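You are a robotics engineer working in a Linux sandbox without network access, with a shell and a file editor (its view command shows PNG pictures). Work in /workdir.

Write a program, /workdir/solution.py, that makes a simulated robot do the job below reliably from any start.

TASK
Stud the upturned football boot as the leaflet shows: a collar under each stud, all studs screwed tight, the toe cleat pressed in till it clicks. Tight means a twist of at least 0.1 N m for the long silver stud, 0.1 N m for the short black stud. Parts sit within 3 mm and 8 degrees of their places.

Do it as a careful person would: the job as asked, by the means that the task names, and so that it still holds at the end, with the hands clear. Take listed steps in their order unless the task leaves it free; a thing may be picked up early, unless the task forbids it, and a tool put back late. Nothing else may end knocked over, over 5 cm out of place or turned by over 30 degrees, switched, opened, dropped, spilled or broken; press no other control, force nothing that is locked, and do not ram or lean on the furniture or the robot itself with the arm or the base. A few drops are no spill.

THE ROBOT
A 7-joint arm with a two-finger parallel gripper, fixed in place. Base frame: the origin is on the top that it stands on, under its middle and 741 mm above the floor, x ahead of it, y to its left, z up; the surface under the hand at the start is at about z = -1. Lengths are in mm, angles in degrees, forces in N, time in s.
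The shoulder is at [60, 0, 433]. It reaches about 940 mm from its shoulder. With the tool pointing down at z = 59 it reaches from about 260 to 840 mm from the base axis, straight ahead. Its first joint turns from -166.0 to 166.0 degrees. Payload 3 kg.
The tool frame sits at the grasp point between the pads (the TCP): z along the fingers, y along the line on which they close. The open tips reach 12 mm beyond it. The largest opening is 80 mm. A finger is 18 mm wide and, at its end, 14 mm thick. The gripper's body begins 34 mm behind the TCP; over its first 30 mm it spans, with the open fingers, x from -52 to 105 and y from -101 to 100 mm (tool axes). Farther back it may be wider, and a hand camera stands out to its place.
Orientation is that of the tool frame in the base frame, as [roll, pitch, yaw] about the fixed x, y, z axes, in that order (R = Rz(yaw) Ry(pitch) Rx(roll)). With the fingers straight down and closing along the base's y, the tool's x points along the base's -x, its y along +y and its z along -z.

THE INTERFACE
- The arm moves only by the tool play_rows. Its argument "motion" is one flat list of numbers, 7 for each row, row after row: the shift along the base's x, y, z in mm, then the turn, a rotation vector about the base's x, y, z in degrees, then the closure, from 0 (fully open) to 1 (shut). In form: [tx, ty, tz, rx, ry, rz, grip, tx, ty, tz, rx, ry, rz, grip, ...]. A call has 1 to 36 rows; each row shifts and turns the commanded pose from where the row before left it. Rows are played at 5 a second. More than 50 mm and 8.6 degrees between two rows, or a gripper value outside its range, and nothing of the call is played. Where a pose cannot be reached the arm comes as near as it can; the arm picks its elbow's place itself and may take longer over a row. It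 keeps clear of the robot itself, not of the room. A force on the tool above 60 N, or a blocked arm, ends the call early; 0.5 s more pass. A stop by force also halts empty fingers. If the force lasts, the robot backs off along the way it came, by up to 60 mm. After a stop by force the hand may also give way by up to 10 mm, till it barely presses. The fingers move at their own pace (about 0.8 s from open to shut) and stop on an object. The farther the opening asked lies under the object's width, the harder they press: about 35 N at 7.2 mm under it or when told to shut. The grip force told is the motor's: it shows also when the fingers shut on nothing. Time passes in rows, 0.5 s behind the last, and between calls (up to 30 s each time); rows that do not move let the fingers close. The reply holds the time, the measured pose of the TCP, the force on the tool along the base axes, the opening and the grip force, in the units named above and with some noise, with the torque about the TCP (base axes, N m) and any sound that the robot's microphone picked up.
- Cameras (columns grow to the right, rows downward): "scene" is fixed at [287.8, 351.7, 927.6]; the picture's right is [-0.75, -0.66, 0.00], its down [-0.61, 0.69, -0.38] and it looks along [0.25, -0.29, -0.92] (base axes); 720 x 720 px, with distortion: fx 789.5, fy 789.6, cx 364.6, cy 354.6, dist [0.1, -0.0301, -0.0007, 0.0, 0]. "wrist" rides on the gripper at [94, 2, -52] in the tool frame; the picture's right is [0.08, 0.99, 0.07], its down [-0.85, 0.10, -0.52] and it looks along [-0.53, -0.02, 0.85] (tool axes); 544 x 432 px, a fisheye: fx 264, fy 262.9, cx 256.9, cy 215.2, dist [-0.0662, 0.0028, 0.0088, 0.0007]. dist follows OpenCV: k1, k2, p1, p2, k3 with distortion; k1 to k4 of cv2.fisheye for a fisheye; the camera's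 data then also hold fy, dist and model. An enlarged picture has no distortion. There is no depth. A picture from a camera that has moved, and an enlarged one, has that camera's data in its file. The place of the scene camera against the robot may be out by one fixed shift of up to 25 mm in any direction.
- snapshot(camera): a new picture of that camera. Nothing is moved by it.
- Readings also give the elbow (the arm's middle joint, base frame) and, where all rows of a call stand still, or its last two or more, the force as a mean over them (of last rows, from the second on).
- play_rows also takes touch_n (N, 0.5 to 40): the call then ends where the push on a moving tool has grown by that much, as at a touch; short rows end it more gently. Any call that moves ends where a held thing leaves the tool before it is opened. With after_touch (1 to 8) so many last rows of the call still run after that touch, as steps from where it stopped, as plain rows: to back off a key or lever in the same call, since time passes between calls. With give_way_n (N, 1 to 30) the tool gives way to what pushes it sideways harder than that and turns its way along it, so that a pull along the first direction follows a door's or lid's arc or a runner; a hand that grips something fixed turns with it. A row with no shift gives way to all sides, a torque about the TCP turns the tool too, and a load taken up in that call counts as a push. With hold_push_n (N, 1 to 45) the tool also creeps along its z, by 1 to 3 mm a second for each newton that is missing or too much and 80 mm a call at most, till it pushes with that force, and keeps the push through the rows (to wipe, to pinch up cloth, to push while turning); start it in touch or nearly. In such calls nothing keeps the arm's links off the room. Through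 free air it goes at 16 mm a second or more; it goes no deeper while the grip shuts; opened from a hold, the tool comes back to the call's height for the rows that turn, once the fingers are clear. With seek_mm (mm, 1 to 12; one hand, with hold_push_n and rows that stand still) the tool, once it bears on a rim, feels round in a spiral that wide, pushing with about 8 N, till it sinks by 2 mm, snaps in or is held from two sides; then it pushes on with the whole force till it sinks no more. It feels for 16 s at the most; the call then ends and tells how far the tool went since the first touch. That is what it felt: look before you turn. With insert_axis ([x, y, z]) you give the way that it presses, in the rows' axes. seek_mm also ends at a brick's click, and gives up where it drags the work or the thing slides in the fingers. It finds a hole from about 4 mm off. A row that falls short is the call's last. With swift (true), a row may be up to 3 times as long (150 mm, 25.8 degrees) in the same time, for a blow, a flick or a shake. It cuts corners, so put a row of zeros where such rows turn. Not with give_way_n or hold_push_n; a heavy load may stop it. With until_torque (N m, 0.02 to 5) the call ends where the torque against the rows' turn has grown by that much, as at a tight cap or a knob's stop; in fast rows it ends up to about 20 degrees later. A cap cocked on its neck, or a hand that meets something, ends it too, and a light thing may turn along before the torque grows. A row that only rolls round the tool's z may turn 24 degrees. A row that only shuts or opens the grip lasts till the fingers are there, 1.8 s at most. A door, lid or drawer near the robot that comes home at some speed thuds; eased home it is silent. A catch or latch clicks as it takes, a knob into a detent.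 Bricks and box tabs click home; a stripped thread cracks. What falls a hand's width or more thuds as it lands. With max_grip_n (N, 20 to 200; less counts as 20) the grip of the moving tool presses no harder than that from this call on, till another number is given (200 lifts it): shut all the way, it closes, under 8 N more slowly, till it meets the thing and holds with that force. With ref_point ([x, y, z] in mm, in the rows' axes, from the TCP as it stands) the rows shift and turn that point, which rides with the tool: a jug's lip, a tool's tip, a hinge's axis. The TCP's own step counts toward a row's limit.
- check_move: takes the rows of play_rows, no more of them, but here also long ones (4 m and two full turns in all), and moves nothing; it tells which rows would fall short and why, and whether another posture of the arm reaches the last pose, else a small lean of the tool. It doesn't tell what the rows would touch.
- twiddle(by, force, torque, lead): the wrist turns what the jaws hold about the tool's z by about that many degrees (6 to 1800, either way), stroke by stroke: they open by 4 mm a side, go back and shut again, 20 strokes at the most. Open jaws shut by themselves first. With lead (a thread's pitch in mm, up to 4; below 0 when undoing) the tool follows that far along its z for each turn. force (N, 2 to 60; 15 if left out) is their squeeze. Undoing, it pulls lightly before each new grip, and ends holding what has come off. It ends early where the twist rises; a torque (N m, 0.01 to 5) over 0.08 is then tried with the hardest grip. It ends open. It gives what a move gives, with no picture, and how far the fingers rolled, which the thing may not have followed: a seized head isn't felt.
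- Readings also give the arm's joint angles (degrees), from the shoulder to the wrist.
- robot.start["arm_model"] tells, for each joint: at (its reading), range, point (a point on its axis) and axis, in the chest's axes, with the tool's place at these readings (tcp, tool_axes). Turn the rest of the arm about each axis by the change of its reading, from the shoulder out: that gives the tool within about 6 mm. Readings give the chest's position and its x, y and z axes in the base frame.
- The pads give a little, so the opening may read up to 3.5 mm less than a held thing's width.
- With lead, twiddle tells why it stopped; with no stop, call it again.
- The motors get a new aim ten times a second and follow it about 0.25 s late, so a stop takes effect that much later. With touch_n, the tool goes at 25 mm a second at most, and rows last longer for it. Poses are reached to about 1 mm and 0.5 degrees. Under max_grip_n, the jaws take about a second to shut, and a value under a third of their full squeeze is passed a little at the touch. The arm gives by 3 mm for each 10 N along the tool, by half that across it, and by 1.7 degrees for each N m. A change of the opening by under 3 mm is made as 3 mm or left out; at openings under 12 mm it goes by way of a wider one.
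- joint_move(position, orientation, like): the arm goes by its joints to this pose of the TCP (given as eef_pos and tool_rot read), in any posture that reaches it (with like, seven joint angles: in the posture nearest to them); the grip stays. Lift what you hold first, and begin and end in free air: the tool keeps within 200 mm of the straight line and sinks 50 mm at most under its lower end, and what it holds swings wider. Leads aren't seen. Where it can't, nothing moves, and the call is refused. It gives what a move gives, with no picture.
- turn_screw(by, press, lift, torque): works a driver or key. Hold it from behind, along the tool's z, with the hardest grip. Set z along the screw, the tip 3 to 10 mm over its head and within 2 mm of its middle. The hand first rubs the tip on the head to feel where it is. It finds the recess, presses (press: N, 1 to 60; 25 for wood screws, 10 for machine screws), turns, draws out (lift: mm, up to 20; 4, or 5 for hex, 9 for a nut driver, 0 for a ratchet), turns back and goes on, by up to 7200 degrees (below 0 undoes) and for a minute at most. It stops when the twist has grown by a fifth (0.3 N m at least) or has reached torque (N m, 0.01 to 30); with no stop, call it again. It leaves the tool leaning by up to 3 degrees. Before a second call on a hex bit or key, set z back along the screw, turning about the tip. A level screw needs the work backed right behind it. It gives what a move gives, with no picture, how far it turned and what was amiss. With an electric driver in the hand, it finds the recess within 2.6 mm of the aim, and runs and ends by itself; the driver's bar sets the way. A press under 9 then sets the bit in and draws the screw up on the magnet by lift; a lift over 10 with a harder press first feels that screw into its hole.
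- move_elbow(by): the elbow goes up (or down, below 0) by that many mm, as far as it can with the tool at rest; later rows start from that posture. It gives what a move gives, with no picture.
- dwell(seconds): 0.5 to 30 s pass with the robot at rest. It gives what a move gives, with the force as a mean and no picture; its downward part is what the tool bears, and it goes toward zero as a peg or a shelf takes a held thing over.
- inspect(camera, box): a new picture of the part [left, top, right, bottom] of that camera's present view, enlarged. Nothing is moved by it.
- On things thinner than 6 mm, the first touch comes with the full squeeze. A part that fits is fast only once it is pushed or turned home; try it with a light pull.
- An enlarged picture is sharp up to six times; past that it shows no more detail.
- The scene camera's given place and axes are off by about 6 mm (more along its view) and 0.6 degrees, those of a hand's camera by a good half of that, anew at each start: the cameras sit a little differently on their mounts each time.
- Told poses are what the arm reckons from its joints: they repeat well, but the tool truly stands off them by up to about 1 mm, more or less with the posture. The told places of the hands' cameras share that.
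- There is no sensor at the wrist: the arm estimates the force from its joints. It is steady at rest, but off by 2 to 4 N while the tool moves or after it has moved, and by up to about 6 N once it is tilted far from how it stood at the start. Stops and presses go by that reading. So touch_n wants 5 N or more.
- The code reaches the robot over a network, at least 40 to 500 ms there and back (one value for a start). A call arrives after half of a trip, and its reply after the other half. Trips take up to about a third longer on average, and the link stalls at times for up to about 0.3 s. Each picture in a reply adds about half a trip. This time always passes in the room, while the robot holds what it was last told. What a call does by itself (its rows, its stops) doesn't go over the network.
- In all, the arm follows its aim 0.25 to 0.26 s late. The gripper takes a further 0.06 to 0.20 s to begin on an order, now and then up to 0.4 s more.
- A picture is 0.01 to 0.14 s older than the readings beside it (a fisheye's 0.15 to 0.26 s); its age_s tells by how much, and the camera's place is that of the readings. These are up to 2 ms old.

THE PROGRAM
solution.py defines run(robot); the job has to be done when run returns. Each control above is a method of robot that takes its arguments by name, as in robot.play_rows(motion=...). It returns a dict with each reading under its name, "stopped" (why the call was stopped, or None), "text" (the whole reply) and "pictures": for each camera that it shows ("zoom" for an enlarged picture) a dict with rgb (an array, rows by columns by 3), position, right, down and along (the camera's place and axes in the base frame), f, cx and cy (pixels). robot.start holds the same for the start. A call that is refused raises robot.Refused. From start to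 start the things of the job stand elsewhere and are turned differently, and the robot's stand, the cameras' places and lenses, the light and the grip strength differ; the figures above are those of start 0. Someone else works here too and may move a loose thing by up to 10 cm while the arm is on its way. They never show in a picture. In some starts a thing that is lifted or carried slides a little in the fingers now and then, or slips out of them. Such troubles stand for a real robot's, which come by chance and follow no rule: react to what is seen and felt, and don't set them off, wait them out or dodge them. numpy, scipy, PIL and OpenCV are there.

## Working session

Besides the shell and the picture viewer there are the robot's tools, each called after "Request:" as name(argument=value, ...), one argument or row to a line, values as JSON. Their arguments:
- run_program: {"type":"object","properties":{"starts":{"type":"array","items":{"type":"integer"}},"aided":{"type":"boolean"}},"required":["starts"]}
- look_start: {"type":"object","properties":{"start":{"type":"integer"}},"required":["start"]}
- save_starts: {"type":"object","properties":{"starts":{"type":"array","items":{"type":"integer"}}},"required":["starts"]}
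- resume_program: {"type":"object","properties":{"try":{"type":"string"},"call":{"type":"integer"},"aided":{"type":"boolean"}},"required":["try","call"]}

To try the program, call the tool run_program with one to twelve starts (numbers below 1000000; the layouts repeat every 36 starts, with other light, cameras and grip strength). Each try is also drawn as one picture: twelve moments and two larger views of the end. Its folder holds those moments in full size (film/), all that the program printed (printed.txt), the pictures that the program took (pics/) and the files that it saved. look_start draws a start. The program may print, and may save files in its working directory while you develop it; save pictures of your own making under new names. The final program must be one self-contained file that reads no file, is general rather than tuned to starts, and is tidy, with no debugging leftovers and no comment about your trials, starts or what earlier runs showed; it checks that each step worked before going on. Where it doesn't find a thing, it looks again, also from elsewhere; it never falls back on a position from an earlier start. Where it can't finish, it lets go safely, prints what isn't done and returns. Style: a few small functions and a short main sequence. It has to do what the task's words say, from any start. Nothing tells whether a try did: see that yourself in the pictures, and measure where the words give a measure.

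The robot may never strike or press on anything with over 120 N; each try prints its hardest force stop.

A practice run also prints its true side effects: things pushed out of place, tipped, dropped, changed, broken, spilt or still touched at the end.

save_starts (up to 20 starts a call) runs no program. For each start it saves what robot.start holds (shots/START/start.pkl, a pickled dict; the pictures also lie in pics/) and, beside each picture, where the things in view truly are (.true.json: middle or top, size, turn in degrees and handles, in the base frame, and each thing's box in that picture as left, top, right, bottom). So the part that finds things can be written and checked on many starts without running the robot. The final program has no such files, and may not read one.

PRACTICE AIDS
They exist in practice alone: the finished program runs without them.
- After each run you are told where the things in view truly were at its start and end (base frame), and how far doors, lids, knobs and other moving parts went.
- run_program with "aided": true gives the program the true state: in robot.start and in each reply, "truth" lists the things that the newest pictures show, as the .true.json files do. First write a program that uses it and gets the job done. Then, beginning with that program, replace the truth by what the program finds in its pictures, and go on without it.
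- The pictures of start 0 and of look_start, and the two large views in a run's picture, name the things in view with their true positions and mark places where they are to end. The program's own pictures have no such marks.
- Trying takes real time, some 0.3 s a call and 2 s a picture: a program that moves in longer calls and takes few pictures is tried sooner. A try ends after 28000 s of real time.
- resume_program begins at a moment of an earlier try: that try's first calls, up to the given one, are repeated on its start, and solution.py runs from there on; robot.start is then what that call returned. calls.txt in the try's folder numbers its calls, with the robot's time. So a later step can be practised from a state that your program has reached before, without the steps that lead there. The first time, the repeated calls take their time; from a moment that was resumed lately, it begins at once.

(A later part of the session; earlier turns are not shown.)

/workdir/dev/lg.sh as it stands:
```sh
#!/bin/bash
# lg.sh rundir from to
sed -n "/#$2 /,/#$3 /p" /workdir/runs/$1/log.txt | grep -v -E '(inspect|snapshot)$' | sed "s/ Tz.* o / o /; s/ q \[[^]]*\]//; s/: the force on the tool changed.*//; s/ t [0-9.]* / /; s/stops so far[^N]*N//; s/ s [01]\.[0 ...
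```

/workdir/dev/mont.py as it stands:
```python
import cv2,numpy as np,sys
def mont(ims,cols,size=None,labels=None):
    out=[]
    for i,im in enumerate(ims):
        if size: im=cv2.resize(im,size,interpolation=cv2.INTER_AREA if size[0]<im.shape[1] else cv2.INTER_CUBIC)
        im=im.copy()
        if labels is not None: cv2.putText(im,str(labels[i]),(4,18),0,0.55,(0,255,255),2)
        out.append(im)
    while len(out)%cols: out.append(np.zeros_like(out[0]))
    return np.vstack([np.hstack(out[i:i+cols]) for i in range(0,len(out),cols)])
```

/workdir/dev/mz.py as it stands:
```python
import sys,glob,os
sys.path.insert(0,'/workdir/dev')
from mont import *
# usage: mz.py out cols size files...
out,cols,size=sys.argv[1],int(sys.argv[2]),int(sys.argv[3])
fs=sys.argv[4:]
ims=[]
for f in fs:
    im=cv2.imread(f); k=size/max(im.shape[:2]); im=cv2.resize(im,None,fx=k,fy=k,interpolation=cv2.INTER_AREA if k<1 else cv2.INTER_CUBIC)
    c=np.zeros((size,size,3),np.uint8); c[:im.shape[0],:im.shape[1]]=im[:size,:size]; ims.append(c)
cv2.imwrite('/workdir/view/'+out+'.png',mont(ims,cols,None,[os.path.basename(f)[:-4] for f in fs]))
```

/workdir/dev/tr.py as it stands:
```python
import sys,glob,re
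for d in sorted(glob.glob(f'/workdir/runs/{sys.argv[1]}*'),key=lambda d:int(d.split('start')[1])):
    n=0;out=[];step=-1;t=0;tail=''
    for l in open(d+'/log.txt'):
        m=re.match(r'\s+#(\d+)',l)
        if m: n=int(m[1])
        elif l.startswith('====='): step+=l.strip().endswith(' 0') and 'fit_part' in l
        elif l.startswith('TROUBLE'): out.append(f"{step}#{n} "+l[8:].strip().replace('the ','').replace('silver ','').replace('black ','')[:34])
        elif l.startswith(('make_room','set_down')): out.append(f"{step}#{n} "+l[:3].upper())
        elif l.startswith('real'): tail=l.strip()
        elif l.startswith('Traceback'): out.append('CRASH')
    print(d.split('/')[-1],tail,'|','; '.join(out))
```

Request:
run_program(
  starts=[7,9,12,17,3,21,1,2,4,5,6,8],
)

```text
start 7: the program ran to its end; ended at 1809 s after 681 calls; force stops 0; side effects: none; picture: runs/029_start7/film.png
truly, at the start (base frame, mm): blue stud collar middle [288.0, 522.0, 12.0], turned -147.0 degrees; blue stud collar middle [407.0, 246.0, 12.0], turned -119.0 degrees; orange stud collar middle [370.0, 391.0, 12.0], turned -8.0 degrees; orange stud collar middle [405.0, 556.0, 12.0], turned 118.0 degrees; orange stud collar middle [237.0, 638.0, -1.0], turned 44.0 degrees; orange stud collar middle [432.0, 444.0, -1.0], turned -111.0 degrees; long silver stud middle [314.0, -20.0, 16.0], turned -82.0 degrees; long silver stud middle [270.0, 63.0, 31.0], turned 119.0 degrees; short black stud middle [311.0, 47.0, 31.0], turned -132.0 degrees; short black stud middle [343.0, 60.0, 31.0], turned -88.0 degrees; short black stud middle [263.0, -12.0, 16.0], turned 135.0 degrees; short black stud middle [335.0, 15.0, 31.0], turned -123.0 degrees; white toe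 cleat middle [181.0, 500.0, 24.0], turned 90.0 degrees
truly, at the end (base frame, mm): blue stud collar middle [269.0, 378.0, 133.0], turned -156.0 degrees; blue stud collar middle [226.0, 378.0, 133.0], turned -82.0 degrees; orange stud collar middle [369.0, 391.0, 12.0], turned -8.0 degrees; orange stud collar middle [405.0, 556.0, 12.0], turned 118.0 degrees; orange stud collar middle [237.0, 638.0, -1.0], turned 44.0 degrees; orange stud collar middle [432.0, 444.0, -1.0], turned -111.0 degrees; long silver stud middle [229.0, 316.0, 154.0], turned -45.0 degrees; long silver stud middle [230.0, 314.0, 137.0], turned 84.0 degrees; short black stud middle [311.0, 47.0, 31.0], turned -132.0 degrees; short black stud middle [342.0, 60.0, 31.0], turned -88.0 degrees; short black stud middle [263.0, -12.0, 16.0], turned 135.0 degrees; short black stud middle [335.0, 15.0, 31.0], turned -123.0 degrees; white toe cleat middle [181.0, 500.0, 24.0], turned 90.0 degrees; football boot stand middle [248.0, 281.0, 71.0], turned -89.0 degrees; studding board middle [276.0, 275.0, 9.0], turned -89.0 degrees; studding leaflet middle [546.0, 279.0, 127.0], turned -89.0 degrees
Not fitted: 2 x silver stud, 4 x orange collar, 4 x black stud, 1 x cleat (there is no room to take the silver stud).

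start 9: the program ran to its end; ended at 1739 s after 552 calls; force stops 0; side effects: none; picture: runs/029_start9/film.png
truly, at the start (base frame, mm): blue stud collar middle [285.0, 357.0, 8.0], turned -160.0 degrees; blue stud collar middle [417.0, 420.0, -4.0], turned -87.0 degrees; orange stud collar middle [320.0, 384.0, 8.0], turned 124.0 degrees; orange stud collar middle [308.0, 292.0, 8.0], turned -69.0 degrees; orange stud collar middle [122.0, 244.0, -4.0], turned 44.0 degrees; orange stud collar middle [590.0, 359.0, 8.0], turned 135.0 degrees; long silver stud middle [740.0, 262.0, 21.0], turned -48.0 degrees; long silver stud middle [696.0, 220.0, 21.0], turned -1.0 degrees; short black stud middle [697.0, 263.0, 19.0], turned -1.0 degrees; short black stud middle [698.0, 307.0, 19.0], turned 48.0 degrees; short black stud middle [739.0, 219.0, 19.0], turned -69.0 degrees; short black stud middle [741.0, 306.0, 19.0], turned 15.0 degrees; white toe cleat middle [324.0, 191.0, 18.0], turned -1.0 degrees; football boot stand middle [523.0, 267.0, 59.0], turned -1.0 degrees; blue work t-shirt middle [43.0, 399.0, 36.0], its own corners (two of the hem, then the upper outer ends) [[49.0, 305.0, -4.0], [24.0, 410.0, -6.0], [170.0, 316.0, 5.0], [-18.0, 331.0, -6.0]], the middle of its top edge [77.0, 508.0, -3.0], 12% lying open; studding leaflet middle [513.0, 545.0, 125.0], turned -2.0 degrees
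truly, at the end (base frame, mm): blue stud collar middle [440.0, 277.0, 113.0], turned -163.0 degrees; blue stud collar middle [442.0, 239.0, 113.0], turned -82.0 degrees; orange stud collar middle [596.0, 289.0, 113.0], turned 126.0 degrees; orange stud collar middle [549.0, 290.0, 113.0], turned -60.0 degrees; orange stud collar middle [598.0, 237.0, 113.0], turned 46.0 degrees; orange stud collar middle [551.0, 237.0, 113.0], turned 175.0 degrees; long silver stud middle [442.0, 239.0, 121.0], turned -67.0 degrees; long silver stud middle [440.0, 277.0, 121.0], turned -64.0 degrees; short black stud middle [549.0, 290.0, 119.0], turned -57.0 degrees; short black stud middle [551.0, 237.0, 119.0], turned -17.0 degrees; short black stud middle [596.0, 289.0, 119.0], turned -168.0 degrees; short black stud middle [598.0, 237.0, 119.0], turned -38.0 degrees; white toe cleat middle [631.0, 262.0, 110.0], turned 2.0 degrees; football boot stand middle [525.0, 262.0, 59.0], turned 3.0 degrees; studding board middle [523.0, 267.0, 5.0], turned -1.0 degrees; studding leaflet middle [513.0, 545.0, 125.0], turned -2.0 degrees

start 12: the program ran to its end; ended at 2208 s after 629 calls; force stops 0; side effects: none; picture: runs/029_start12/film.png
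truly, at the start (base frame, mm): blue stud collar middle [644.0, -220.0, 12.0], turned 2.0 degrees; blue stud collar middle [763.0, -110.0, 12.0], turned 151.0 degrees; orange stud collar middle [719.0, -90.0, 12.0], turned -158.0 degrees; orange stud collar middle [572.0, -229.0, 12.0], turned -10.0 degrees; orange stud collar middle [795.0, -69.0, 0.0], turned 67.0 degrees; orange stud collar middle [732.0, -213.0, 12.0], turned 11.0 degrees; long silver stud middle [269.0, -168.0, 26.0], turned -61.0 degrees; long silver stud middle [310.0, -76.0, 26.0], turned -171.0 degrees; short black stud middle [312.0, -121.0, 24.0], turned 159.0 degrees; short black stud middle [314.0, -166.0, 24.0], turned -145.0 degrees; short black stud middle [265.0, -78.0, 24.0], turned 66.0 degrees; short black stud middle [267.0, -123.0, 24.0], turned 18.0 degrees; white toe cleat middle [697.0, -20.0, 23.0], turned 5.0 degrees; football boot stand middle [494.0, -113.0, 66.0], turned -177.0 degrees; studding board middle [494.0, -113.0, 9.0], turned -177.0 degrees
truly, at the end (base frame, mm): blue stud collar middle [581.0, -140.0, 122.0], turned 46.0 degrees; blue stud collar middle [575.0, -100.0, 122.0], turned 151.0 degrees; orange stud collar middle [469.0, -163.0, 122.0], turned -151.0 degrees; orange stud collar middle [412.0, -113.0, 122.0], turned 1.0 degrees; orange stud collar middle [461.0, -109.0, 122.0], turned 66.0 degrees; orange stud collar middle [420.0, -167.0, 122.0], turned 1.0 degrees; long silver stud middle [581.0, -139.0, 130.0], turned 38.0 degrees; long silver stud middle [575.0, -100.0, 130.0], turned -53.0 degrees; short black stud middle [469.0, -163.0, 128.0], turned -23.0 degrees; short black stud middle [419.0, -168.0, 128.0], turned -50.0 degrees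; short black stud middle [412.0, -113.0, 128.0], turned -176.0 degrees; short black stud middle [461.0, -109.0, 128.0], turned -40.0 degrees; white toe cleat middle [380.0, -142.0, 119.0], turned 8.0 degrees; football boot stand middle [490.0, -132.0, 66.0], turned -172.0 degrees; studding board middle [494.0, -114.0, 9.0], turned -177.0 degrees; studding leaflet middle [512.0, -383.0, 129.0], turned -175.0 degrees

start 17: the program ran to its end; ended at 1948 s after 670 calls; force stops 1, the hardest at 77 N; side effects: none; picture: runs/029_start17/film.png
truly, at the start (base frame, mm): blue stud collar middle [393.0, -334.0, 7.0], turned 122.0 degrees; blue stud collar middle [636.0, -361.0, 2.0], turned 130.0 degrees; orange stud collar middle [657.0, -293.0, 7.0], turned -6.0 degrees; orange stud collar middle [698.0, -278.0, 7.0], turned 16.0 degrees; orange stud collar middle [775.0, -229.0, -5.0], turned -95.0 degrees; orange stud collar middle [593.0, -181.0, 7.0], turned 155.0 degrees; long silver stud middle [228.0, -213.0, 22.0], turned 134.0 degrees; long silver stud middle [182.0, -165.0, 22.0], turned 132.0 degrees; short black stud middle [181.0, -212.0, 20.0], turned -47.0 degrees; short black stud middle [227.0, -261.0, 20.0], turned 85.0 degrees; short black stud middle [229.0, -166.0, 20.0], turned -168.0 degrees; short black stud middle [180.0, -260.0, 20.0], turned 134.0 degrees; white toe cleat middle [635.0, -134.0, 19.0], turned -1.0 degrees; football boot stand middle [418.0, -217.0, 64.0], turned 179.0 degrees; studding board middle [418.0, -217.0, 4.0], turned 179.0 degrees
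truly, at the end (base frame, mm): blue stud collar middle [503.0, -212.0, 122.0], turned 126.0 degrees; blue stud collar middle [502.0, -171.0, 122.0], turned 102.0 degrees; orange stud collar middle [333.0, -222.0, 122.0], turned -92.0 degrees; orange stud collar middle [332.0, -165.0, 122.0], turned 15.0 degrees; orange stud collar middle [383.0, -166.0, 122.0], turned -94.0 degrees; orange stud collar middle [385.0, -224.0, 122.0], turned 163.0 degrees; long silver stud middle [503.0, -212.0, 131.0], turned 36.0 degrees; long silver stud middle [502.0, -171.0, 131.0], turned 162.0 degrees; short black stud middle [384.0, -224.0, 129.0], turned -128.0 degrees; short black stud middle [383.0, -166.0, 129.0], turned -7.0 degrees; short black stud middle [332.0, -164.0, 129.0], turned -80.0 degrees; short black stud middle [333.0, -222.0, 129.0], turned 26.0 degrees; white toe cleat middle [295.0, -191.0, 120.0], turned -179.0 degrees; football boot stand middle [410.0, -193.0, 64.0], turned -179.0 degrees; studding board middle [418.0, -217.0, 4.0], turned 179.0 degrees; studding leaflet middle [361.0, -483.0, 124.0], turned -178.0 degrees

start 3: the program ran to its end; ended at 1996 s after 631 calls; force stops 0; side effects: none; picture: runs/029_start3/film.png
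truly, at the start (base frame, mm): blue stud collar middle [443.0, 340.0, 7.0], turned -114.0 degrees; blue stud collar middle [296.0, 252.0, 7.0], turned -51.0 degrees; orange stud collar middle [324.0, 366.0, 7.0], turned 130.0 degrees; orange stud collar middle [263.0, 342.0, -5.0], turned 106.0 degrees; orange stud collar middle [595.0, 352.0, 7.0], turned 8.0 degrees; orange stud collar middle [310.0, 403.0, -5.0], turned 85.0 degrees; long silver stud middle [774.0, 241.0, 21.0], turned -131.0 degrees; long silver stud middle [730.0, 288.0, 21.0], turned 90.0 degrees; short black stud middle [729.0, 243.0, 19.0], turned 115.0 degrees; short black stud middle [727.0, 198.0, 19.0], turned -6.0 degrees; short black stud middle [772.0, 196.0, 19.0], turned 131.0 degrees; short black stud middle [775.0, 286.0, 19.0], turned -2.0 degrees; white toe cleat middle [340.0, 174.0, 18.0], turned 176.0 degrees; football boot stand middle [548.0, 249.0, 61.0], turned -2.0 degrees; studding board middle [548.0, 249.0, 4.0], turned -2.0 degrees; studding leaflet middle [510.0, 521.0, 124.0], turned 2.0 degrees
truly, at the end (base frame, mm): blue stud collar middle [462.0, 205.0, 116.0], turned -24.0 degrees; blue stud collar middle [464.0, 245.0, 116.0], turned -50.0 degrees; orange stud collar middle [577.0, 250.0, 116.0], turned 111.0 degrees; orange stud collar middle [625.0, 192.0, 116.0], turned 111.0 degrees; orange stud collar middle [626.0, 246.0, 116.0], turned 7.0 degrees; orange stud collar middle [576.0, 195.0, 116.0], turned 124.0 degrees; long silver stud middle [462.0, 205.0, 125.0], turned 103.0 degrees; long silver stud middle [463.0, 244.0, 125.0], turned -47.0 degrees; short black stud middle [625.0, 191.0, 123.0], turned -17.0 degrees; short black stud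 middle [577.0, 250.0, 123.0], turned -105.0 degrees; short black stud middle [626.0, 246.0, 123.0], turned 28.0 degrees; short black stud middle [576.0, 195.0, 123.0], turned -136.0 degrees; white toe cleat middle [660.0, 215.0, 114.0], turned 176.0 degrees; football boot stand middle [551.0, 222.0, 61.0], turned -1.0 degrees; studding board middle [548.0, 249.0, 4.0], turned -2.0 degrees; studding leaflet middle [510.0, 521.0, 124.0], turned 2.0 degrees

start 21: the program ran to its end; ended at 1921 s after 584 calls; force stops 1, the hardest at 82 N; side effects: none; picture: runs/029_start21/film.png
truly, at the start (base frame, mm): blue stud collar middle [652.0, 253.0, 13.0], turned 132.0 degrees; blue stud collar middle [582.0, 338.0, 13.0], turned -76.0 degrees; orange stud collar middle [577.0, 70.0, 2.0], turned 115.0 degrees; orange stud collar middle [749.0, 257.0, 2.0], turned -56.0 degrees; orange stud collar middle [702.0, 425.0, 2.0], turned 40.0 degrees; orange stud collar middle [735.0, 207.0, 2.0], turned 23.0 degrees; long silver stud middle [369.0, 1.0, 27.0], turned 106.0 degrees; long silver stud middle [338.0, 32.0, 27.0], turned 32.0 degrees; short black stud middle [307.0, 62.0, 25.0], turned -7.0 degrees; short black stud middle [307.0, 1.0, 25.0], turned 4.0 degrees; short black stud middle [276.0, 31.0, 25.0], turned 74.0 degrees; short black stud middle [338.0, -30.0, 25.0], turned -3.0 degrees; white toe cleat middle [543.0, 354.0, 24.0], turned -136.0 degrees; football boot stand middle [461.0, 156.0, 65.0], turned -135.0 degrees; studding board middle [461.0, 156.0, 11.0], turned -135.0 degrees; studding leaflet middle [653.0, -34.0, 131.0], turned -135.0 degrees
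truly, at the end (base frame, mm): blue stud collar middle [487.0, 248.0, 119.0], turned 144.0 degrees; blue stud collar middle [514.0, 222.0, 119.0], turned -84.0 degrees; orange stud collar middle [371.0, 142.0, 119.0], turned 113.0 degrees; orange stud collar middle [444.0, 137.0, 119.0], turned -48.0 degrees; orange stud collar middle [410.0, 105.0, 119.0], turned 40.0 degrees; orange stud collar middle [406.0, 174.0, 119.0], turned -126.0 degrees; long silver stud middle [487.0, 248.0, 127.0], turned 98.0 degrees; long silver stud middle [514.0, 222.0, 127.0], turned 22.0 degrees; short black stud middle [371.0, 142.0, 125.0], turned 174.0 degrees; short black stud middle [444.0, 137.0, 125.0], turned -6.0 degrees; short black stud middle [406.0, 174.0, 125.0], turned -114.0 degrees; short black stud middle [409.0, 105.0, 125.0], turned -22.0 degrees; white toe cleat middle [365.0, 101.0, 117.0], turned 45.0 degrees; football boot stand middle [441.0, 174.0, 65.0], turned -134.0 degrees; studding board middle [461.0, 155.0, 11.0], turned -135.0 degrees; studding leaflet middle [653.0, -34.0, 131.0], turned -135.0 degrees

start 1: the program ran to its end; ended at 2282 s after 655 calls; force stops 0; side effects: none; picture: runs/029_start1/film.png
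truly, at the start (base frame, mm): blue stud collar middle [292.0, 339.0, 15.0], turned -162.0 degrees; blue stud collar middle [317.0, 222.0, 15.0], turned 19.0 degrees; orange stud collar middle [359.0, 323.0, 15.0], turned 56.0 degrees; orange stud collar middle [288.0, 288.0, 15.0], turned -8.0 degrees; orange stud collar middle [208.0, 221.0, 2.0], turned -148.0 degrees; orange stud collar middle [436.0, 351.0, 15.0], turned -150.0 degrees; long silver stud middle [792.0, 292.0, 30.0], turned 121.0 degrees; long silver stud middle [787.0, 341.0, 30.0], turned 4.0 degrees; short black stud middle [744.0, 287.0, 28.0], turned 118.0 degrees; short black stud middle [749.0, 239.0, 28.0], turned 179.0 degrees; short black stud middle [738.0, 335.0, 28.0], turned -139.0 degrees; short black stud middle [798.0, 244.0, 28.0], turned -95.0 degrees; white toe cleat middle [337.0, 153.0, 26.0], turned -174.0 degrees; blue work t-shirt middle [56.0, 336.0, 41.0], its own corners (two of the hem, then the upper outer ends) [[74.0, 244.0, 1.0], [36.0, 345.0, -1.0], [192.0, 270.0, 10.0], [4.0, 262.0, -1.0]], the middle of its top edge [76.0, 449.0, 2.0], 12% lying open
truly, at the end (base frame, mm): blue stud collar middle [456.0, 209.0, 133.0], turned -149.0 degrees; blue stud collar middle [452.0, 251.0, 133.0], turned 42.0 degrees; orange stud collar middle [580.0, 214.0, 133.0], turned 71.0 degrees; orange stud collar middle [573.0, 273.0, 133.0], turned -8.0 degrees; orange stud collar middle [627.0, 275.0, 133.0], turned -146.0 degrees; orange stud collar middle [633.0, 216.0, 133.0], turned -111.0 degrees; long silver stud middle [457.0, 209.0, 142.0], turned 95.0 degrees; long silver stud middle [452.0, 251.0, 142.0], turned -30.0 degrees; short black stud middle [574.0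, 273.0, 140.0], turned 104.0 degrees; short black stud middle [580.0, 214.0, 140.0], turned 156.0 degrees; short black stud middle [633.0, 216.0, 140.0], turned 176.0 degrees; short black stud middle [627.0, 275.0, 140.0], turned -108.0 degrees; white toe cleat middle [668.0, 246.0, 130.0], turned 6.0 degrees; football boot stand middle [549.0, 240.0, 73.0], turned 6.0 degrees; studding board middle [549.0, 266.0, 11.0], turned 6.0 degrees; studding leaflet middle [539.0, 529.0, 130.0], turned 7.0 degrees

start 2: the program ran to its end; ended at 1929 s after 531 calls; force stops 1, the hardest at 60 N; side effects: none; picture: runs/029_start2/film.png
truly, at the start (base frame, mm): blue stud collar middle [773.0, 175.0, 11.0], turned -95.0 degrees; blue stud collar middle [752.0, 247.0, 11.0], turned -114.0 degrees; orange stud collar middle [695.0, 114.0, 11.0], turned 53.0 degrees; orange stud collar middle [623.0, 265.0, 11.0], turned 124.0 degrees; orange stud collar middle [766.0, 343.0, -1.0], turned -37.0 degrees; orange stud collar middle [714.0, 179.0, 11.0], turned -156.0 degrees; long silver stud middle [349.0, 5.0, 26.0], turned 152.0 degrees; long silver stud middle [382.0, -96.0, 26.0], turned -34.0 degrees; short black stud middle [382.0, -29.0, 24.0], turned -159.0 degrees; short black stud middle [416.0, -63.0, 24.0], turned -43.0 degrees; short black stud middle [348.0, -62.0, 24.0], turned -108.0 degrees; short black stud middle [315.0, -28.0, 24.0], turned -25.0 degrees; white toe cleat middle [613.0, 318.0, 23.0], turned 47.0 degrees; football boot stand middle [519.0, 104.0, 68.0], turned -136.0 degrees; studding board middle [519.0, 104.0, 8.0], turned -136.0 degrees
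truly, at the end (base frame, mm): blue stud collar middle [571.0, 183.0, 127.0], turned -66.0 degrees; blue stud collar middle [599.0, 153.0, 127.0], turned -115.0 degrees; orange stud collar middle [480.0, 30.0, 127.0], turned 31.0 degrees; orange stud collar middle [479.0, 105.0, 127.0], turned 133.0 degrees; orange stud collar middle [440.0, 72.0, 127.0], turned -75.0 degrees; orange stud collar middle [519.0, 63.0, 127.0], turned -163.0 degrees; long silver stud middle [599.0, 153.0, 135.0], turned -178.0 degrees; long silver stud middle [570.0, 183.0, 135.0], turned 27.0 degrees; short black stud middle [440.0, 72.0, 133.0], turned -115.0 degrees; short black stud middle [480.0, 30.0, 133.0], turned -3.0 degrees; short black stud middle [519.0, 64.0, 133.0], turned -71.0 degrees; short black stud middle [479.0, 105.0, 133.0], turned 10.0 degrees; white toe cleat middle [431.0, 27.0, 124.0], turned 44.0 degrees; football boot stand middle [518.0, 104.0, 68.0], turned -136.0 degrees; studding board middle [519.0, 104.0, 8.0], turned -136.0 degrees; studding leaflet middle [693.0, -115.0, 128.0], turned -137.0 degrees

start 4: the program ran to its end; ended at 2928 s after 808 calls; force stops 0; side effects: none; picture: runs/029_start4/film.png
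truly, at the start (base frame, mm): blue stud collar middle [440.0, 622.0, 9.0], turned 145.0 degrees; orange stud collar middle [395.0, 637.0, 9.0], turned -95.0 degrees; orange stud collar middle [350.0, 689.0, -3.0], turned 42.0 degrees; orange stud collar middle [356.0, 547.0, 9.0], turned 58.0 degrees; long silver stud middle [317.0, 187.0, 23.0], turned -142.0 degrees; long silver stud middle [271.0, 193.0, 23.0], turned -24.0 degrees; short black stud middle [356.0, 136.0, 21.0], turned 24.0 degrees; short black stud middle [362.0, 182.0, 21.0], turned -71.0 degrees; short black stud middle [266.0, 147.0, 21.0], turned 36.0 degrees; short black stud middle [311.0, 142.0, 21.0], turned -101.0 degrees; white toe cleat middle [280.0, 585.0, 20.0], turned 83.0 degrees; football boot stand middle [339.0, 369.0, 64.0], turned -97.0 degrees; studding board middle [339.0, 369.0, 6.0], turned -97.0 degrees
truly, at the end (base frame, mm): blue stud collar middle [329.0, 457.0, 120.0], turned 143.0 degrees; blue stud collar middle [290.0, 461.0, 120.0], turned 74.0 degrees; orange stud collar middle [326.0, 342.0, 120.0], turned -90.0 degrees; orange stud collar middle [263.0, 299.0, 120.0], turned -93.0 degrees; orange stud collar middle [271.0, 348.0, 120.0], turned 43.0 degrees; orange stud collar middle [318.0, 293.0, 120.0], turned 56.0 degrees; long silver stud middle [289.0, 461.0, 128.0], turned -11.0 degrees; long silver stud middle [329.0, 457.0, 128.0], turned 125.0 degrees; short black stud middle [318.0, 293.0, 126.0], turned 172.0 degrees; short black stud middle [263.0, 299.0, 126.0], turned 98.0 degrees; short black stud middle [271.0, 348.0, 126.0], turned -159.0 degrees; short black stud middle [326.0, 342.0, 126.0], turned 84.0 degrees; white toe cleat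 middle [282.0, 408.0, 129.0], turned -108.0 degrees; football boot stand middle [300.0, 370.0, 64.0], turned -96.0 degrees; studding board middle [339.0, 369.0, 6.0], turned -97.0 degrees; studding leaflet middle [604.0, 360.0, 126.0], turned -102.0 degrees
Not fitted: 1 x cleat (there is no room to take the cleat).

start 5: the program ran to its end; ended at 1892 s after 623 calls; force stops 0; side effects: none; picture: runs/029_start5/film.png
truly, at the start (base frame, mm): blue stud collar middle [254.0, 249.0, 7.0], turned 38.0 degrees; blue stud collar middle [277.0, 197.0, 7.0], turned 155.0 degrees; orange stud collar middle [234.0, 286.0, 7.0], turned 63.0 degrees; orange stud collar middle [372.0, 291.0, 7.0], turned 84.0 degrees; orange stud collar middle [230.0, 197.0, 7.0], turned -157.0 degrees; orange stud collar middle [420.0, 345.0, -5.0], turned 109.0 degrees; long silver stud middle [726.0, 219.0, 22.0], turned -105.0 degrees; long silver stud middle [719.0, 125.0, 22.0], turned -169.0 degrees; short black stud middle [675.0, 175.0, 20.0], turned -140.0 degrees; short black stud middle [672.0, 128.0, 20.0], turned -90.0 degrees; short black stud middle [678.0, 222.0, 20.0], turned 151.0 degrees; short black stud middle [723.0, 172.0, 20.0], turned 106.0 degrees; white toe cleat middle [263.0, 116.0, 19.0], turned 180.0 degrees; football boot stand middle [485.0, 188.0, 64.0], turned -4.0 degrees; studding leaflet middle [508.0, 465.0, 124.0], turned -4.0 degrees; studding board middle [485.0, 188.0, 4.0], turned -4.0 degrees
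truly, at the end (base frame, mm): blue stud collar middle [413.0, 210.0, 123.0], turned 24.0 degrees; blue stud collar middle [414.0, 169.0, 123.0], turned 153.0 degrees; orange stud collar middle [532.0, 221.0, 123.0], turned 179.0 degrees; orange stud collar middle [533.0, 164.0, 123.0], turned 167.0 degrees; orange stud collar middle [584.0, 220.0, 123.0], turned 13.0 degrees; orange stud collar middle [586.0, 163.0, 123.0], turned 93.0 degrees; long silver stud middle [414.0, 168.0, 132.0], turned -113.0 degrees; long silver stud middle [413.0, 210.0, 132.0], turned -175.0 degrees; short black stud middle [532.0, 222.0, 129.0], turned -144.0 degrees; short black stud middle [585.0, 162.0, 129.0], turned -91.0 degrees; short black stud middle [584.0, 220.0, 129.0], turned 152.0 degrees; short black stud middle [533.0, 164.0, 129.0], turned 107.0 degrees; white toe cleat middle [622.0, 189.0, 120.0], turned -177.0 degrees; football boot stand middle [506.0, 191.0, 64.0], turned 2.0 degrees; studding board middle [485.0, 188.0, 4.0], turned -4.0 degrees; studding leaflet middle [508.0, 465.0, 124.0], turned -4.0 degrees

start 6: the program ran to its end; ended at 1823 s after 533 calls; force stops 0; side effects: none; picture: runs/029_start6/film.png
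truly, at the start (base frame, mm): blue stud collar middle [276.0, 389.0, 14.0], turned 6.0 degrees; blue stud collar middle [241.0, 238.0, 14.0], turned -3.0 degrees; orange stud collar middle [495.0, 402.0, 14.0], turned -160.0 degrees; orange stud collar middle [254.0, 323.0, 14.0], turned -69.0 degrees; orange stud collar middle [420.0, 396.0, 14.0], turned 129.0 degrees; orange stud collar middle [318.0, 278.0, 14.0], turned -168.0 degrees; long silver stud middle [759.0, 259.0, 30.0], turned -17.0 degrees; long silver stud middle [752.0, 357.0, 30.0], turned -139.0 degrees; short black stud middle [707.0, 304.0, 27.0], turned -38.0 degrees; short black stud middle [704.0, 353.0, 27.0], turned -85.0 degrees; short black stud middle [755.0, 308.0, 27.0], turned 174.0 degrees; short black stud middle [710.0, 256.0, 27.0], turned -104.0 degrees; white toe cleat middle [295.0, 185.0, 26.0], turned -176.0 degrees; football boot stand middle [509.0, 290.0, 73.0], turned 4.0 degrees
truly, at the end (base frame, mm): blue stud collar middle [417.0, 237.0, 133.0], turned 7.0 degrees; blue stud collar middle [414.0, 279.0, 133.0], turned -11.0 degrees; orange stud collar middle [541.0, 240.0, 133.0], turned -132.0 degrees; orange stud collar middle [535.0, 299.0, 133.0], turned -62.0 degrees; orange stud collar middle [593.0, 242.0, 133.0], turned -43.0 degrees; orange stud collar middle [588.0, 300.0, 133.0], turned -171.0 degrees; long silver stud middle [413.0, 278.0, 142.0], turned -3.0 degrees; long silver stud middle [417.0, 236.0, 142.0], turned -138.0 degrees; short black stud middle [588.0, 300.0, 140.0], turned -31.0 degrees; short black stud middle [593.0, 241.0, 140.0], turned -74.0 degrees; short black stud middle [540.0, 239.0, 140.0], turned 141.0 degrees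; short black stud middle [535.0, 299.0, 140.0], turned -91.0 degrees; white toe cleat middle [629.0, 271.0, 130.0], turned -176.0 degrees; football boot stand middle [510.0, 266.0, 73.0], turned 5.0 degrees; studding board middle [513.0, 266.0, 11.0], turned 5.0 degrees; studding leaflet middle [462.0, 558.0, 130.0], turned 1.0 degrees

start 8: the program ran to its end; ended at 2192 s after 583 calls; force stops 0; side effects: none; picture: runs/029_start8/film.png
truly, at the start (base frame, mm): blue stud collar middle [728.0, 121.0, 14.0], turned 25.0 degrees; blue stud collar middle [757.0, 145.0, 14.0], turned -81.0 degrees; orange stud collar middle [697.0, 143.0, 14.0], turned 35.0 degrees; orange stud collar middle [693.0, 195.0, 14.0], turned 69.0 degrees; orange stud collar middle [722.0, 280.0, 2.0], turned -31.0 degrees; orange stud collar middle [613.0, 233.0, 14.0], turned 61.0 degrees; long silver stud middle [359.0, -131.0, 28.0], turned -155.0 degrees; long silver stud middle [328.0, -99.0, 28.0], turned -168.0 degrees; short black stud middle [361.0, -67.0, 26.0], turned 92.0 degrees; short black stud middle [392.0, -100.0, 26.0], turned -148.0 degrees; short black stud middle [297.0, -66.0, 26.0], turned -179.0 degrees; short black stud middle [330.0, -35.0, 26.0], turned 163.0 degrees; white toe cleat middle [580.0, 259.0, 24.0], turned 44.0 degrees; studding leaflet middle [623.0, -193.0, 131.0], turned -134.0 degrees; orange buffing cloth middle [269.0, -330.0, 13.0], its own corners [[248.0, -280.0, -1.0], [166.0, -271.0, 10.0], [362.0, -381.0, -1.0], [382.0, -302.0, -1.0]], 30% lying open; football boot stand middle [490.0, 58.0, 67.0], turned -136.0 degrees
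truly, at the end (base frame, mm): blue stud collar middle [566.0, 103.0, 123.0], turned 17.0 degrees; blue stud collar middle [540.0, 132.0, 123.0], turned -96.0 degrees; orange stud collar middle [452.0, -12.0, 123.0], turned 25.0 degrees; orange stud collar middle [452.0, 59.0, 123.0], turned 67.0 degrees; orange stud collar middle [415.0, 28.0, 123.0], turned -31.0 degrees; orange stud collar middle [489.0, 20.0, 123.0], turned 53.0 degrees; long silver stud middle [539.0, 132.0, 131.0], turned -99.0 degrees; long silver stud middle [566.0, 103.0, 131.0], turned -177.0 degrees; short black stud middle [452.0, 59.0, 129.0], turned 161.0 degrees; short black stud middle [489.0, 20.0, 129.0], turned -140.0 degrees; short black stud middle [452.0, -12.0, 129.0], turned -168.0 degrees; short black stud middle [415.0, 28.0, 129.0], turned 16.0 degrees; white toe cleat middle [406.0, -14.0, 120.0], turned 43.0 degrees; football boot stand middle [489.0, 57.0, 67.0], turned -137.0 degrees; studding board middle [490.0, 57.0, 11.0], turned -136.0 degrees; studding leaflet middle [623.0, -193.0, 131.0], turned -134.0 degrees
```

```bash
cd /workdir; python3 dev/tr.py 029 | cut -c1-420; for s in 17 21 2; do grep -n -B4 -A2 -m1 "stops so far" runs/029_start$s/log.txt | sed "s/ Tz.* o / o /; s/ s [01]\.[0-9]*//" | cut -c1-330; echo; done
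```

```text
029_start1 real 3638.01 cpu 480.24 | 0#63 hand is stopped on its way; 0#69 blue collar is not held properly; 7#335 MAK; 7#351 orange collar is not where it was; 12#595 cleat is not where it was
029_start2 real 3000.97 cpu 152.42 | 
029_start3 real 3184.04 cpu 159.65 | 1#72 MAK; 6#274 SET; 6#302 SET
029_start4 real 4138.48 cpu 698.52 | 1#74 MAK; 1#87 MAK; 12#572 SET; 12#591 cleat is not where it was; 12#641 no cleat is to be seen; 12#668 cleat is not where it was; 12#672 MAK; 12#672 there is no room to take cleat; 12#693 cleat is not where it was; 12#742 cleat is not where it was; 12#765 cleat is not where it was; 12#769 there is no room to take cleat; 12#785 there is no room to take cleat; 12#804 there is no ro
029_start5 real 2929.11 cpu 170.58 | 7#269 MAK; 12#489 MAK; 12#503 MAK; 12#517 MAK; 12#532 MAK; 12#547 MAK; 12#562 MAK
029_start6 real 2906.54 cpu 258.89 | 5#206 orange collar is not where it was; 6#237 MAK
029_start7 real 2900.45 cpu 1180.77 | 1#76 MAK; 2#125 SET; 2#143 stud is not where it was; 2#147 MAK; 2#163 SET; 2#213 fingers do not get down round stud; 2#266 SET; 2#341 SET; 2#410 SET; 2#457 stud is not where it was; 2#534 sole is not felt where it should b; 2#542 sole is not felt where it should b; 2#552 stud cannot be made out in fingers; 2#561 SET; 2#575 stud has not stayed on sole; 2#634 stud is not where it w
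029_start8 real 3311.95 cpu 152.21 | 10#435 stud cannot be made out in fingers; 10#446 stud cannot be made out in fingers
029_start9 real 3083.98 cpu 237.45 | 6#244 MAK; 7#289 MAK; 12#498 MAK
029_start12 real 3487.83 cpu 218.57 | 3#159 MAK; 3#172 MAK; 7#314 MAK; 11#535 MAK
029_start17 real 3075.02 cpu 229.98 | 0#67 blue collar is not where it was; 0#72 MAK; 1#114 MAK; 1#128 MAK; 11#505 MAK; 11#524 MAK; 12#617 cleat does not go in
029_start21 real 3000.58 cpu 186.04 | 6#261 SET; 6#282 SET; 7#314 MAK
807-  #648 play13  t 1902.00 [297.5,-160.9,168.0] [180.0,-14.1,145.9] F [1.4,-0.5,0.4] o 0.00 q [-11,1,-23,166,1,26,-1]
808-  #649 play6  t 1904.50 [297.4,-160.8,163.0] [179.8,0.1,145.8] F [1.3,-1.0,-0.1] o 0.00 q [22,3,-48,174,27,5,-18]
809-  #650 play5 {'touch_n': 6} t 1906.10 [296.9,-160.3,147.0] [179.9,0.1,145.8] F [0.3,-2.2,-0.4] o 0.00 q [5,9,-24,169,57,4,-41]
810-  #651 play9 {'touch_n': 6} t 1908.00 [296.9,-160.5,143.1] [179.9,0.0,145.8] F [2.1,-1.6,0.2] o 0.00 q [3,10,-21,168,61,4,-44] heard: snap stopped in row 7: the force on the tool changed by as much as was asked
811:  #652 play12 {'hold_push_n': 25} t 1908.90 [297.0,-161.0,142.0] [179.9,0.0,145.7] F [2.2,-3.5,0.6] o 0.10 q [3,11,-20,168,62,4,-45] stops so far: 1, the hardest at 77 N stopped in row 2: the force on the tool passed its limit at 77 N (the readings are from after the stop)
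812-  #653 play5  t 1911.90 [297.3,-160.7,171.4] [179.8,0.0,145.7] F [0.2,-1.6,-0.3] o 0.20 q [71,32,-82,168,79,33,-52] stops so far: 1, the hardest at 77 N
813-pressed -1.00  snap

714-  #577 play13  t 1907.10 [364.3,100.4,161.2] [179.9,-4.2,-161.7] F [-1.7,-1.0,-0.7] o 0.00 q [9,5,8,167,-3,13,2]
715-  #578 play4  t 1908.70 [364.3,99.7,158.6] [-180.0,0.0,-161.9] F [-2.8,-0.4,0.7] o 0.00 q [10,6,6,169,-6,6,4]
716-  #579 play5 {'touch_n': 6} t 1910.60 [364.9,99.7,143.3] [-180.0,0.0,-161.9] F [-1.7,-2.2,0.5] o 0.00 q [13,10,2,168,-10,2,7]
717-  #580 play10 {'touch_n': 6} t 1912.70 [364.8,100.0,139.7] [-180.0,0.0,-161.9] F [-1.5,-2.9,0.7] o 0.00 q [14,11,2,168,-10,2,7] stopped in row 6: the force on the tool changed by as much as was asked
718:  #581 play12 {'hold_push_n': 25} t 1914.00 [364.5,99.7,138.4] [-180.0,-0.1,-161.9] F [-2.4,-1.4,-1.2] o 0.00 q [14,11,1,168,-10,2,7] heard: snap stops so far: 1, the hardest at 82 N stopped in row 3: the force on the tool passed its limit at 82 N (the readings are from after the stop)
719-  #582 play5  t 1915.90 [364.8,99.9,167.7] [-180.0,0.0,-161.9] F [-0.9,-2.3,-0.7] o 0.00 q [8,3,9,169,-4,8,3] stops so far: 1, the hardest at 82 N
720-pressed -0.64  snap

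652-  #525 play4  t 1915.80 [430.5,26.6,167.3] [-179.7,-0.1,-175.8] F [2.4,-0.4,-1.5] o 0.00 q [17,8,-11,160,6,12,-4]
653-  #526 play5 {'touch_n': 6} t 1917.80 [430.9,27.0,151.4] [-179.7,-0.1,-175.8] F [1.2,1.5,0.0] o 0.00 q [15,12,-8,160,9,9,-6]
654-  #527 play10 {'touch_n': 6} t 1919.80 [430.8,27.4,147.9] [-179.7,-0.1,-175.8] F [1.7,0.5,1.1] o 0.00 q [14,13,-8,159,10,8,-7] stopped in row 6: the force on the tool changed by as much as was asked
655-  #528 play12 {'hold_push_n': 35} t 1923.10 [430.4,27.1,146.3] [-180.0,0.1,-175.7] F [-7.0,0.6,35.2] o 0.00 q [13,13,-6,159,11,8,-8] heard: snap
656:  #529 play5  t 1924.20 [430.8,26.8,146.6] [-179.9,-0.1,-175.8] F [3.8,1.0,-1.0] o 0.00 q [14,13,-7,159,10,8,-7] stops so far: 1, the hardest at 60 N stopped in row 2: the force on the tool passed its limit at 60 N (the readings are from after the stop)
657-pressed -1.07  snap
658-  #530 play12  t 1927.70 [516.8,105.1,322.8] [-179.8,0.0,-167.1] F [2.7,1.1,0.2] o 0.00 q [22,-4,-9,141,-1,43,1] stops so far: 1, the hardest at 60 N
```

```bash
cd /workdir && dev/lg.sh 029_start4 556 592 220 | grep -v "check_move every"; python3 dev/mz.py a 5 260 $(ls runs/029_start4/f05[5-9]*_seen.png | head -5) runs/029_start1/f0595_seen.png runs/029_start1/f006*_seen.png runs/029_start8/f0435_held.png runs/029_start8/f0446_held.png $(ls runs/029_start17/f06[0-3]*_{held,site}.png)
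```

```text
plan <cleat [279.89 585.85  19.59] yaw 173.0 tilt 0.0 sc 0.96> heading 90.01 pitch 35.00 slant 35.00 room 14.90
  #561 play18  [277.9,586.6,194.8] [179.8,-35.0,-7.0] F [1.1,0.5,-2.5] o 19.20
  #562 play8  [278.0,586.3,65.4] [179.8,-35.0,-6.8] F [1.4,0.7,-2.4] o 19.20
seen <cleat [277.52 584.87  29.46] yaw -2.6 tilt 57.6 sc 0.60> [-213.    -46.9   -86.37]
  #567 play2  [280.0,585.2,57.8] [179.9,-50.0,-2.0] F [1.8,0.3,-2.8] o 19.20
  #568 play6 {touch_n: 6} [280.0,585.2,39.6] [179.9,-49.9,-1.9] F [1.7,1.1,-2.6] o 19.20
  #569 play5 {touch_n: 6} [280.1,584.8,35.1] [179.8,-49.9,-1.9] F [1.6,0.8,-2.1] o 19.20
  #570 play2 {max_grip_n: 35} [280.0,585.6,35.3] [179.9,-50.0,-2.0] F [2.2,1.1,0.4] o 11.20
  #571 play5  [279.5,585.2,65.3] [179.9,-49.9,-2.0] F [2.1,0.3,-3.1] o 11.20
set_down heading -105.00 pitch 15.00 slant 107.62
  #573 play36  [288.2,407.9,195.5] [178.4,-13.2,164.8] F [0.6,0.2,-0.2] o 11.20
  #574 play1  [289.7,402.0,195.2] [-179.8,-14.9,158.0] F [1.1,-0.7,0.1] o 11.20
  #575 play5  [288.8,402.0,158.5] [-179.9,-14.9,158.0] F [-0.6,1.0,0.0] o 11.20
  #576 play7 {touch_n: 6} [288.4,403.1,141.5] [-179.9,-14.9,158.0] F [0.1,-1.0,-0.2] o 11.20 stopped in row 7
  #577 play2 {max_grip_n: 20} [288.4,403.2,141.4] [-179.9,-14.9,158.0] F [0.1,-1.1,-0.3] o 20.20
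  #578 play5  [288.5,403.1,171.3] [-179.9,-14.9,158.0] F [-0.1,-0.2,-2.3] o 20.20
  #579 play17  [290.0,403.0,198.1] [179.8,0.0,-119.5] F [0.4,0.4,-1.1] o 20.20
  #580 play3  [290.0,403.0,198.1] [179.8,0.0,-119.6] F [0.4,0.6,-1.2] o 20.20
seen <cleat [284.41 408.65 121.74] yaw -11.3 tilt 51.0 sc 0.41> [-33.39 -21.57   7.42]
  #582 play16  [289.6,403.3,197.9] [-179.9,-0.4,-29.8] F [0.6,-0.4,-1.8] o 20.20
  #583 play2  [289.5,402.9,250.0] [-179.9,-0.4,-30.0] F [0.5,0.2,-1.4] o 20.20
  #584 join0 {position: [289.88868481607335, 403.2978806731118, 250.0], orientation: [-179.97007538967375, -0.1200187821930114, -29.72811623489534], like: [60.3159062574625, 4.303888754655915, 0.0, 144.36747915490324, 0.
  #585 play4  [290.1,403.5,197.7] [180.0,-0.2,-29.9] F [0.9,-0.6,-1.3] o 20.20
seen <cleat [282.41 407.65 129.33] yaw 169.3 tilt 89.2 sc 0.58> [-36.06 -27.36  12.64]
plan <cleat [282.41 407.65 129.33] yaw 169.3 tilt 89.2 sc 0.58> heading 78.47 pitch 80.00 slant -9.19 room 22.01
  #589 play18  [269.5,411.7,198.9] [-179.3,-80.1,-19.2] F [2.6,1.6,-4.6] o 20.20
  #590 play5  [269.4,411.3,160.2] [-179.6,-80.1,-18.9] F [3.4,0.7,-4.4] o 20.20
seen <cleat [291.83 425.32 127.54] yaw 168.0 tilt 63.9 sc 0.37> [-54.66 -19.72  12.53]
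TROUBLE the cleat is not where it was
===== fit_part cleat [112.20, -4, 0] 1
  #592 play28  [302.2,369.8,246.2] [179.7,0.2,-123.1] F [1.6,0.7,-1.0] o 20.20[ WARN:0@0.025] global loadsave.cpp:275 findDecoder imread_('runs/029_start1/f006*_seen.png'): can't open/read file: check file path/integrity
Traceback (most recent call last):
  File "/workdir/dev/mz.py", line 9, in <module>
    im=cv2.imread(f); k=size/max(im.shape[:2]); im=cv2.resize(im,None,fx=k,fy=k,interpolation=cv2.INTER_AREA if k<1 else cv2.INTER_CUBIC)
                                 ^^^^^^^^
AttributeError: 'NoneType' object has no attribute 'shape'
```

View /workdir/view/a.png

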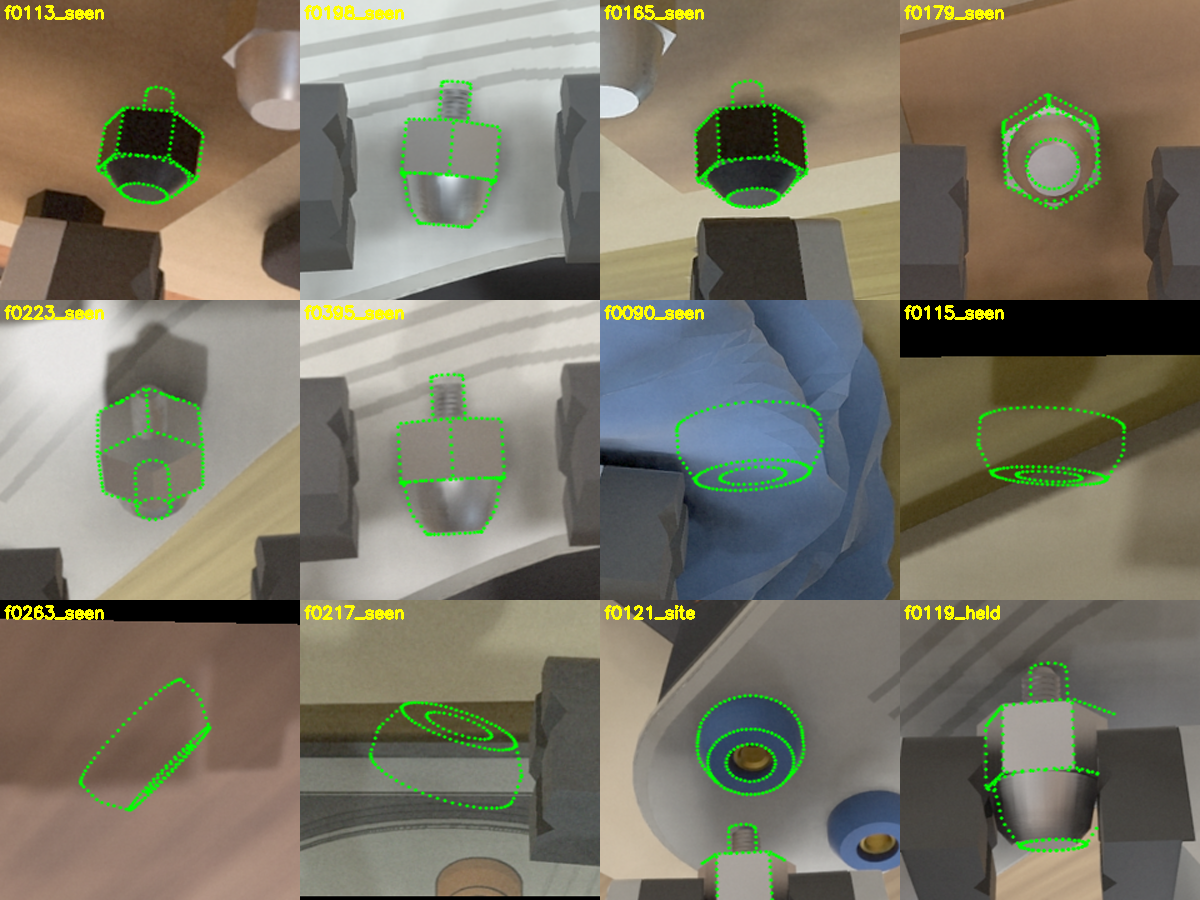

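```bash
cd /workdir && python3 dev/mz.py a 5 260 $(ls runs/029_start4/f05[5-9]*_seen.png | head -5) runs/029_start1/f0595_seen.png runs/029_start8/f0435_held.png runs/029_start8/f0446_held.png $(ls runs/029_start17/f06[0-3]*_{held,site}.png) $(ls runs/029_start1/f005*_seen.png); dev/lg.sh 029_start1 51 72 200 | grep -v "check_move every" | cut -c1-500
```

```text
  #52 play9  [295.8,230.0,330.5] [180.0,-25.0,-135.7] F [-0.8,0.8,-0.9] o 15.50
  #53 play3  [295.8,230.2,330.5] [-180.0,-25.1,-135.7] F [-0.8,0.8,-0.9] o 15.50
survey silver stud 0.59 t0 [792. 293.  29.]; silver stud 0.61 t0 [787. 341.  29.]; black stud 0.85 t0 [739. 336.  29.]; black stud 0.87 t0 [798. 245.  29.]; black stud 0.88 t0 [749. 239.  29.]; black 
plan <blue collar [291.84 339.21  10.54] yaw -1.0 tilt 0.0 sc 0.98> heading -142.50 pitch 0.00 slant 0.00 room 22.74
  #55 play9  [291.9,339.5,330.5] [-180.0,0.0,-136.8] F [0.0,-0.5,0.2] o 31.60
  #56 play12  [292.0,338.7,52.8] [-180.0,0.1,-136.8] F [0.1,0.3,1.3] o 31.60
seen <blue collar [291.66 339.12  10.54] yaw -4.1 tilt 0.0 sc 0.87> [-231.79   92.93 -108.  ]
  #58 play1  [292.4,339.2,45.4] [-180.0,0.1,-136.8] F [0.8,0.7,1.7] o 31.60
  #59 play6 {touch_n: 6} [292.0,338.8,27.2] [-180.0,0.1,-136.8] F [0.8,1.6,1.6] o 31.60
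  #60 play4 {touch_n: 6} [292.3,339.2,23.4] [-180.0,0.1,-136.8] F [0.9,1.5,1.8] o 31.60
  #61 play2 {max_grip_n: 20} [292.3,339.2,23.4] [-180.0,0.1,-136.8] F [0.9,1.6,1.8] o 21.40
  #62 play5  [291.7,338.9,53.6] [-180.0,0.1,-136.8] F [-0.3,1.6,-0.5] o 21.40
placing -150.00 -0.10 0.26
  #63 play16  [362.2,312.3,195.1] [-179.9,-0.1,-140.4] F [0.0,1.6,0.9] o 5.60 heard: thud stopped in row 10: the held thing left the tool
TROUBLE the hand is stopped on its way
===== fit_part blue collar [-90, 20, 0] 1
  #64 play12  [546.3,264.8,259.6] [180.0,-0.1,-151.5] F [-0.4,1.4,0.7] o 0.00
  #65 play3  [546.4,266.1,259.4] [180.0,0.0,-151.4] F [-0.2,1.3,0.8] o 0.00
relocate <boot [544.76 265.2  129.4 ] yaw 5.7 tilt 0.0 sc 0.84> [-1.46 -0.21  0.  ]
placing -180.00 -0.10 0.31
  #68 play6  [514.7,252.7,259.0] [179.9,0.1,-174.2] F [-1.4,0.5,1.1] o 0.00
  #69 play7  [515.1,253.3,163.9] [179.9,0.1,-174.0] F [-0.6,0.3,0.2] o 0.00
TROUBLE the blue collar is not held properly
===== fit_part blue collar [-90, 20, 0] 2
  #70 play10  [545.0,265.5,259.6] [-179.9,0.1,-151.2] F [-0.4,0.8,0.3] o 0.00
  #71 play3  [544.9,265.6,259.4] [-179.9,0.0,-151.2] F [-0.5,0.7,0.3] o 0.00
```

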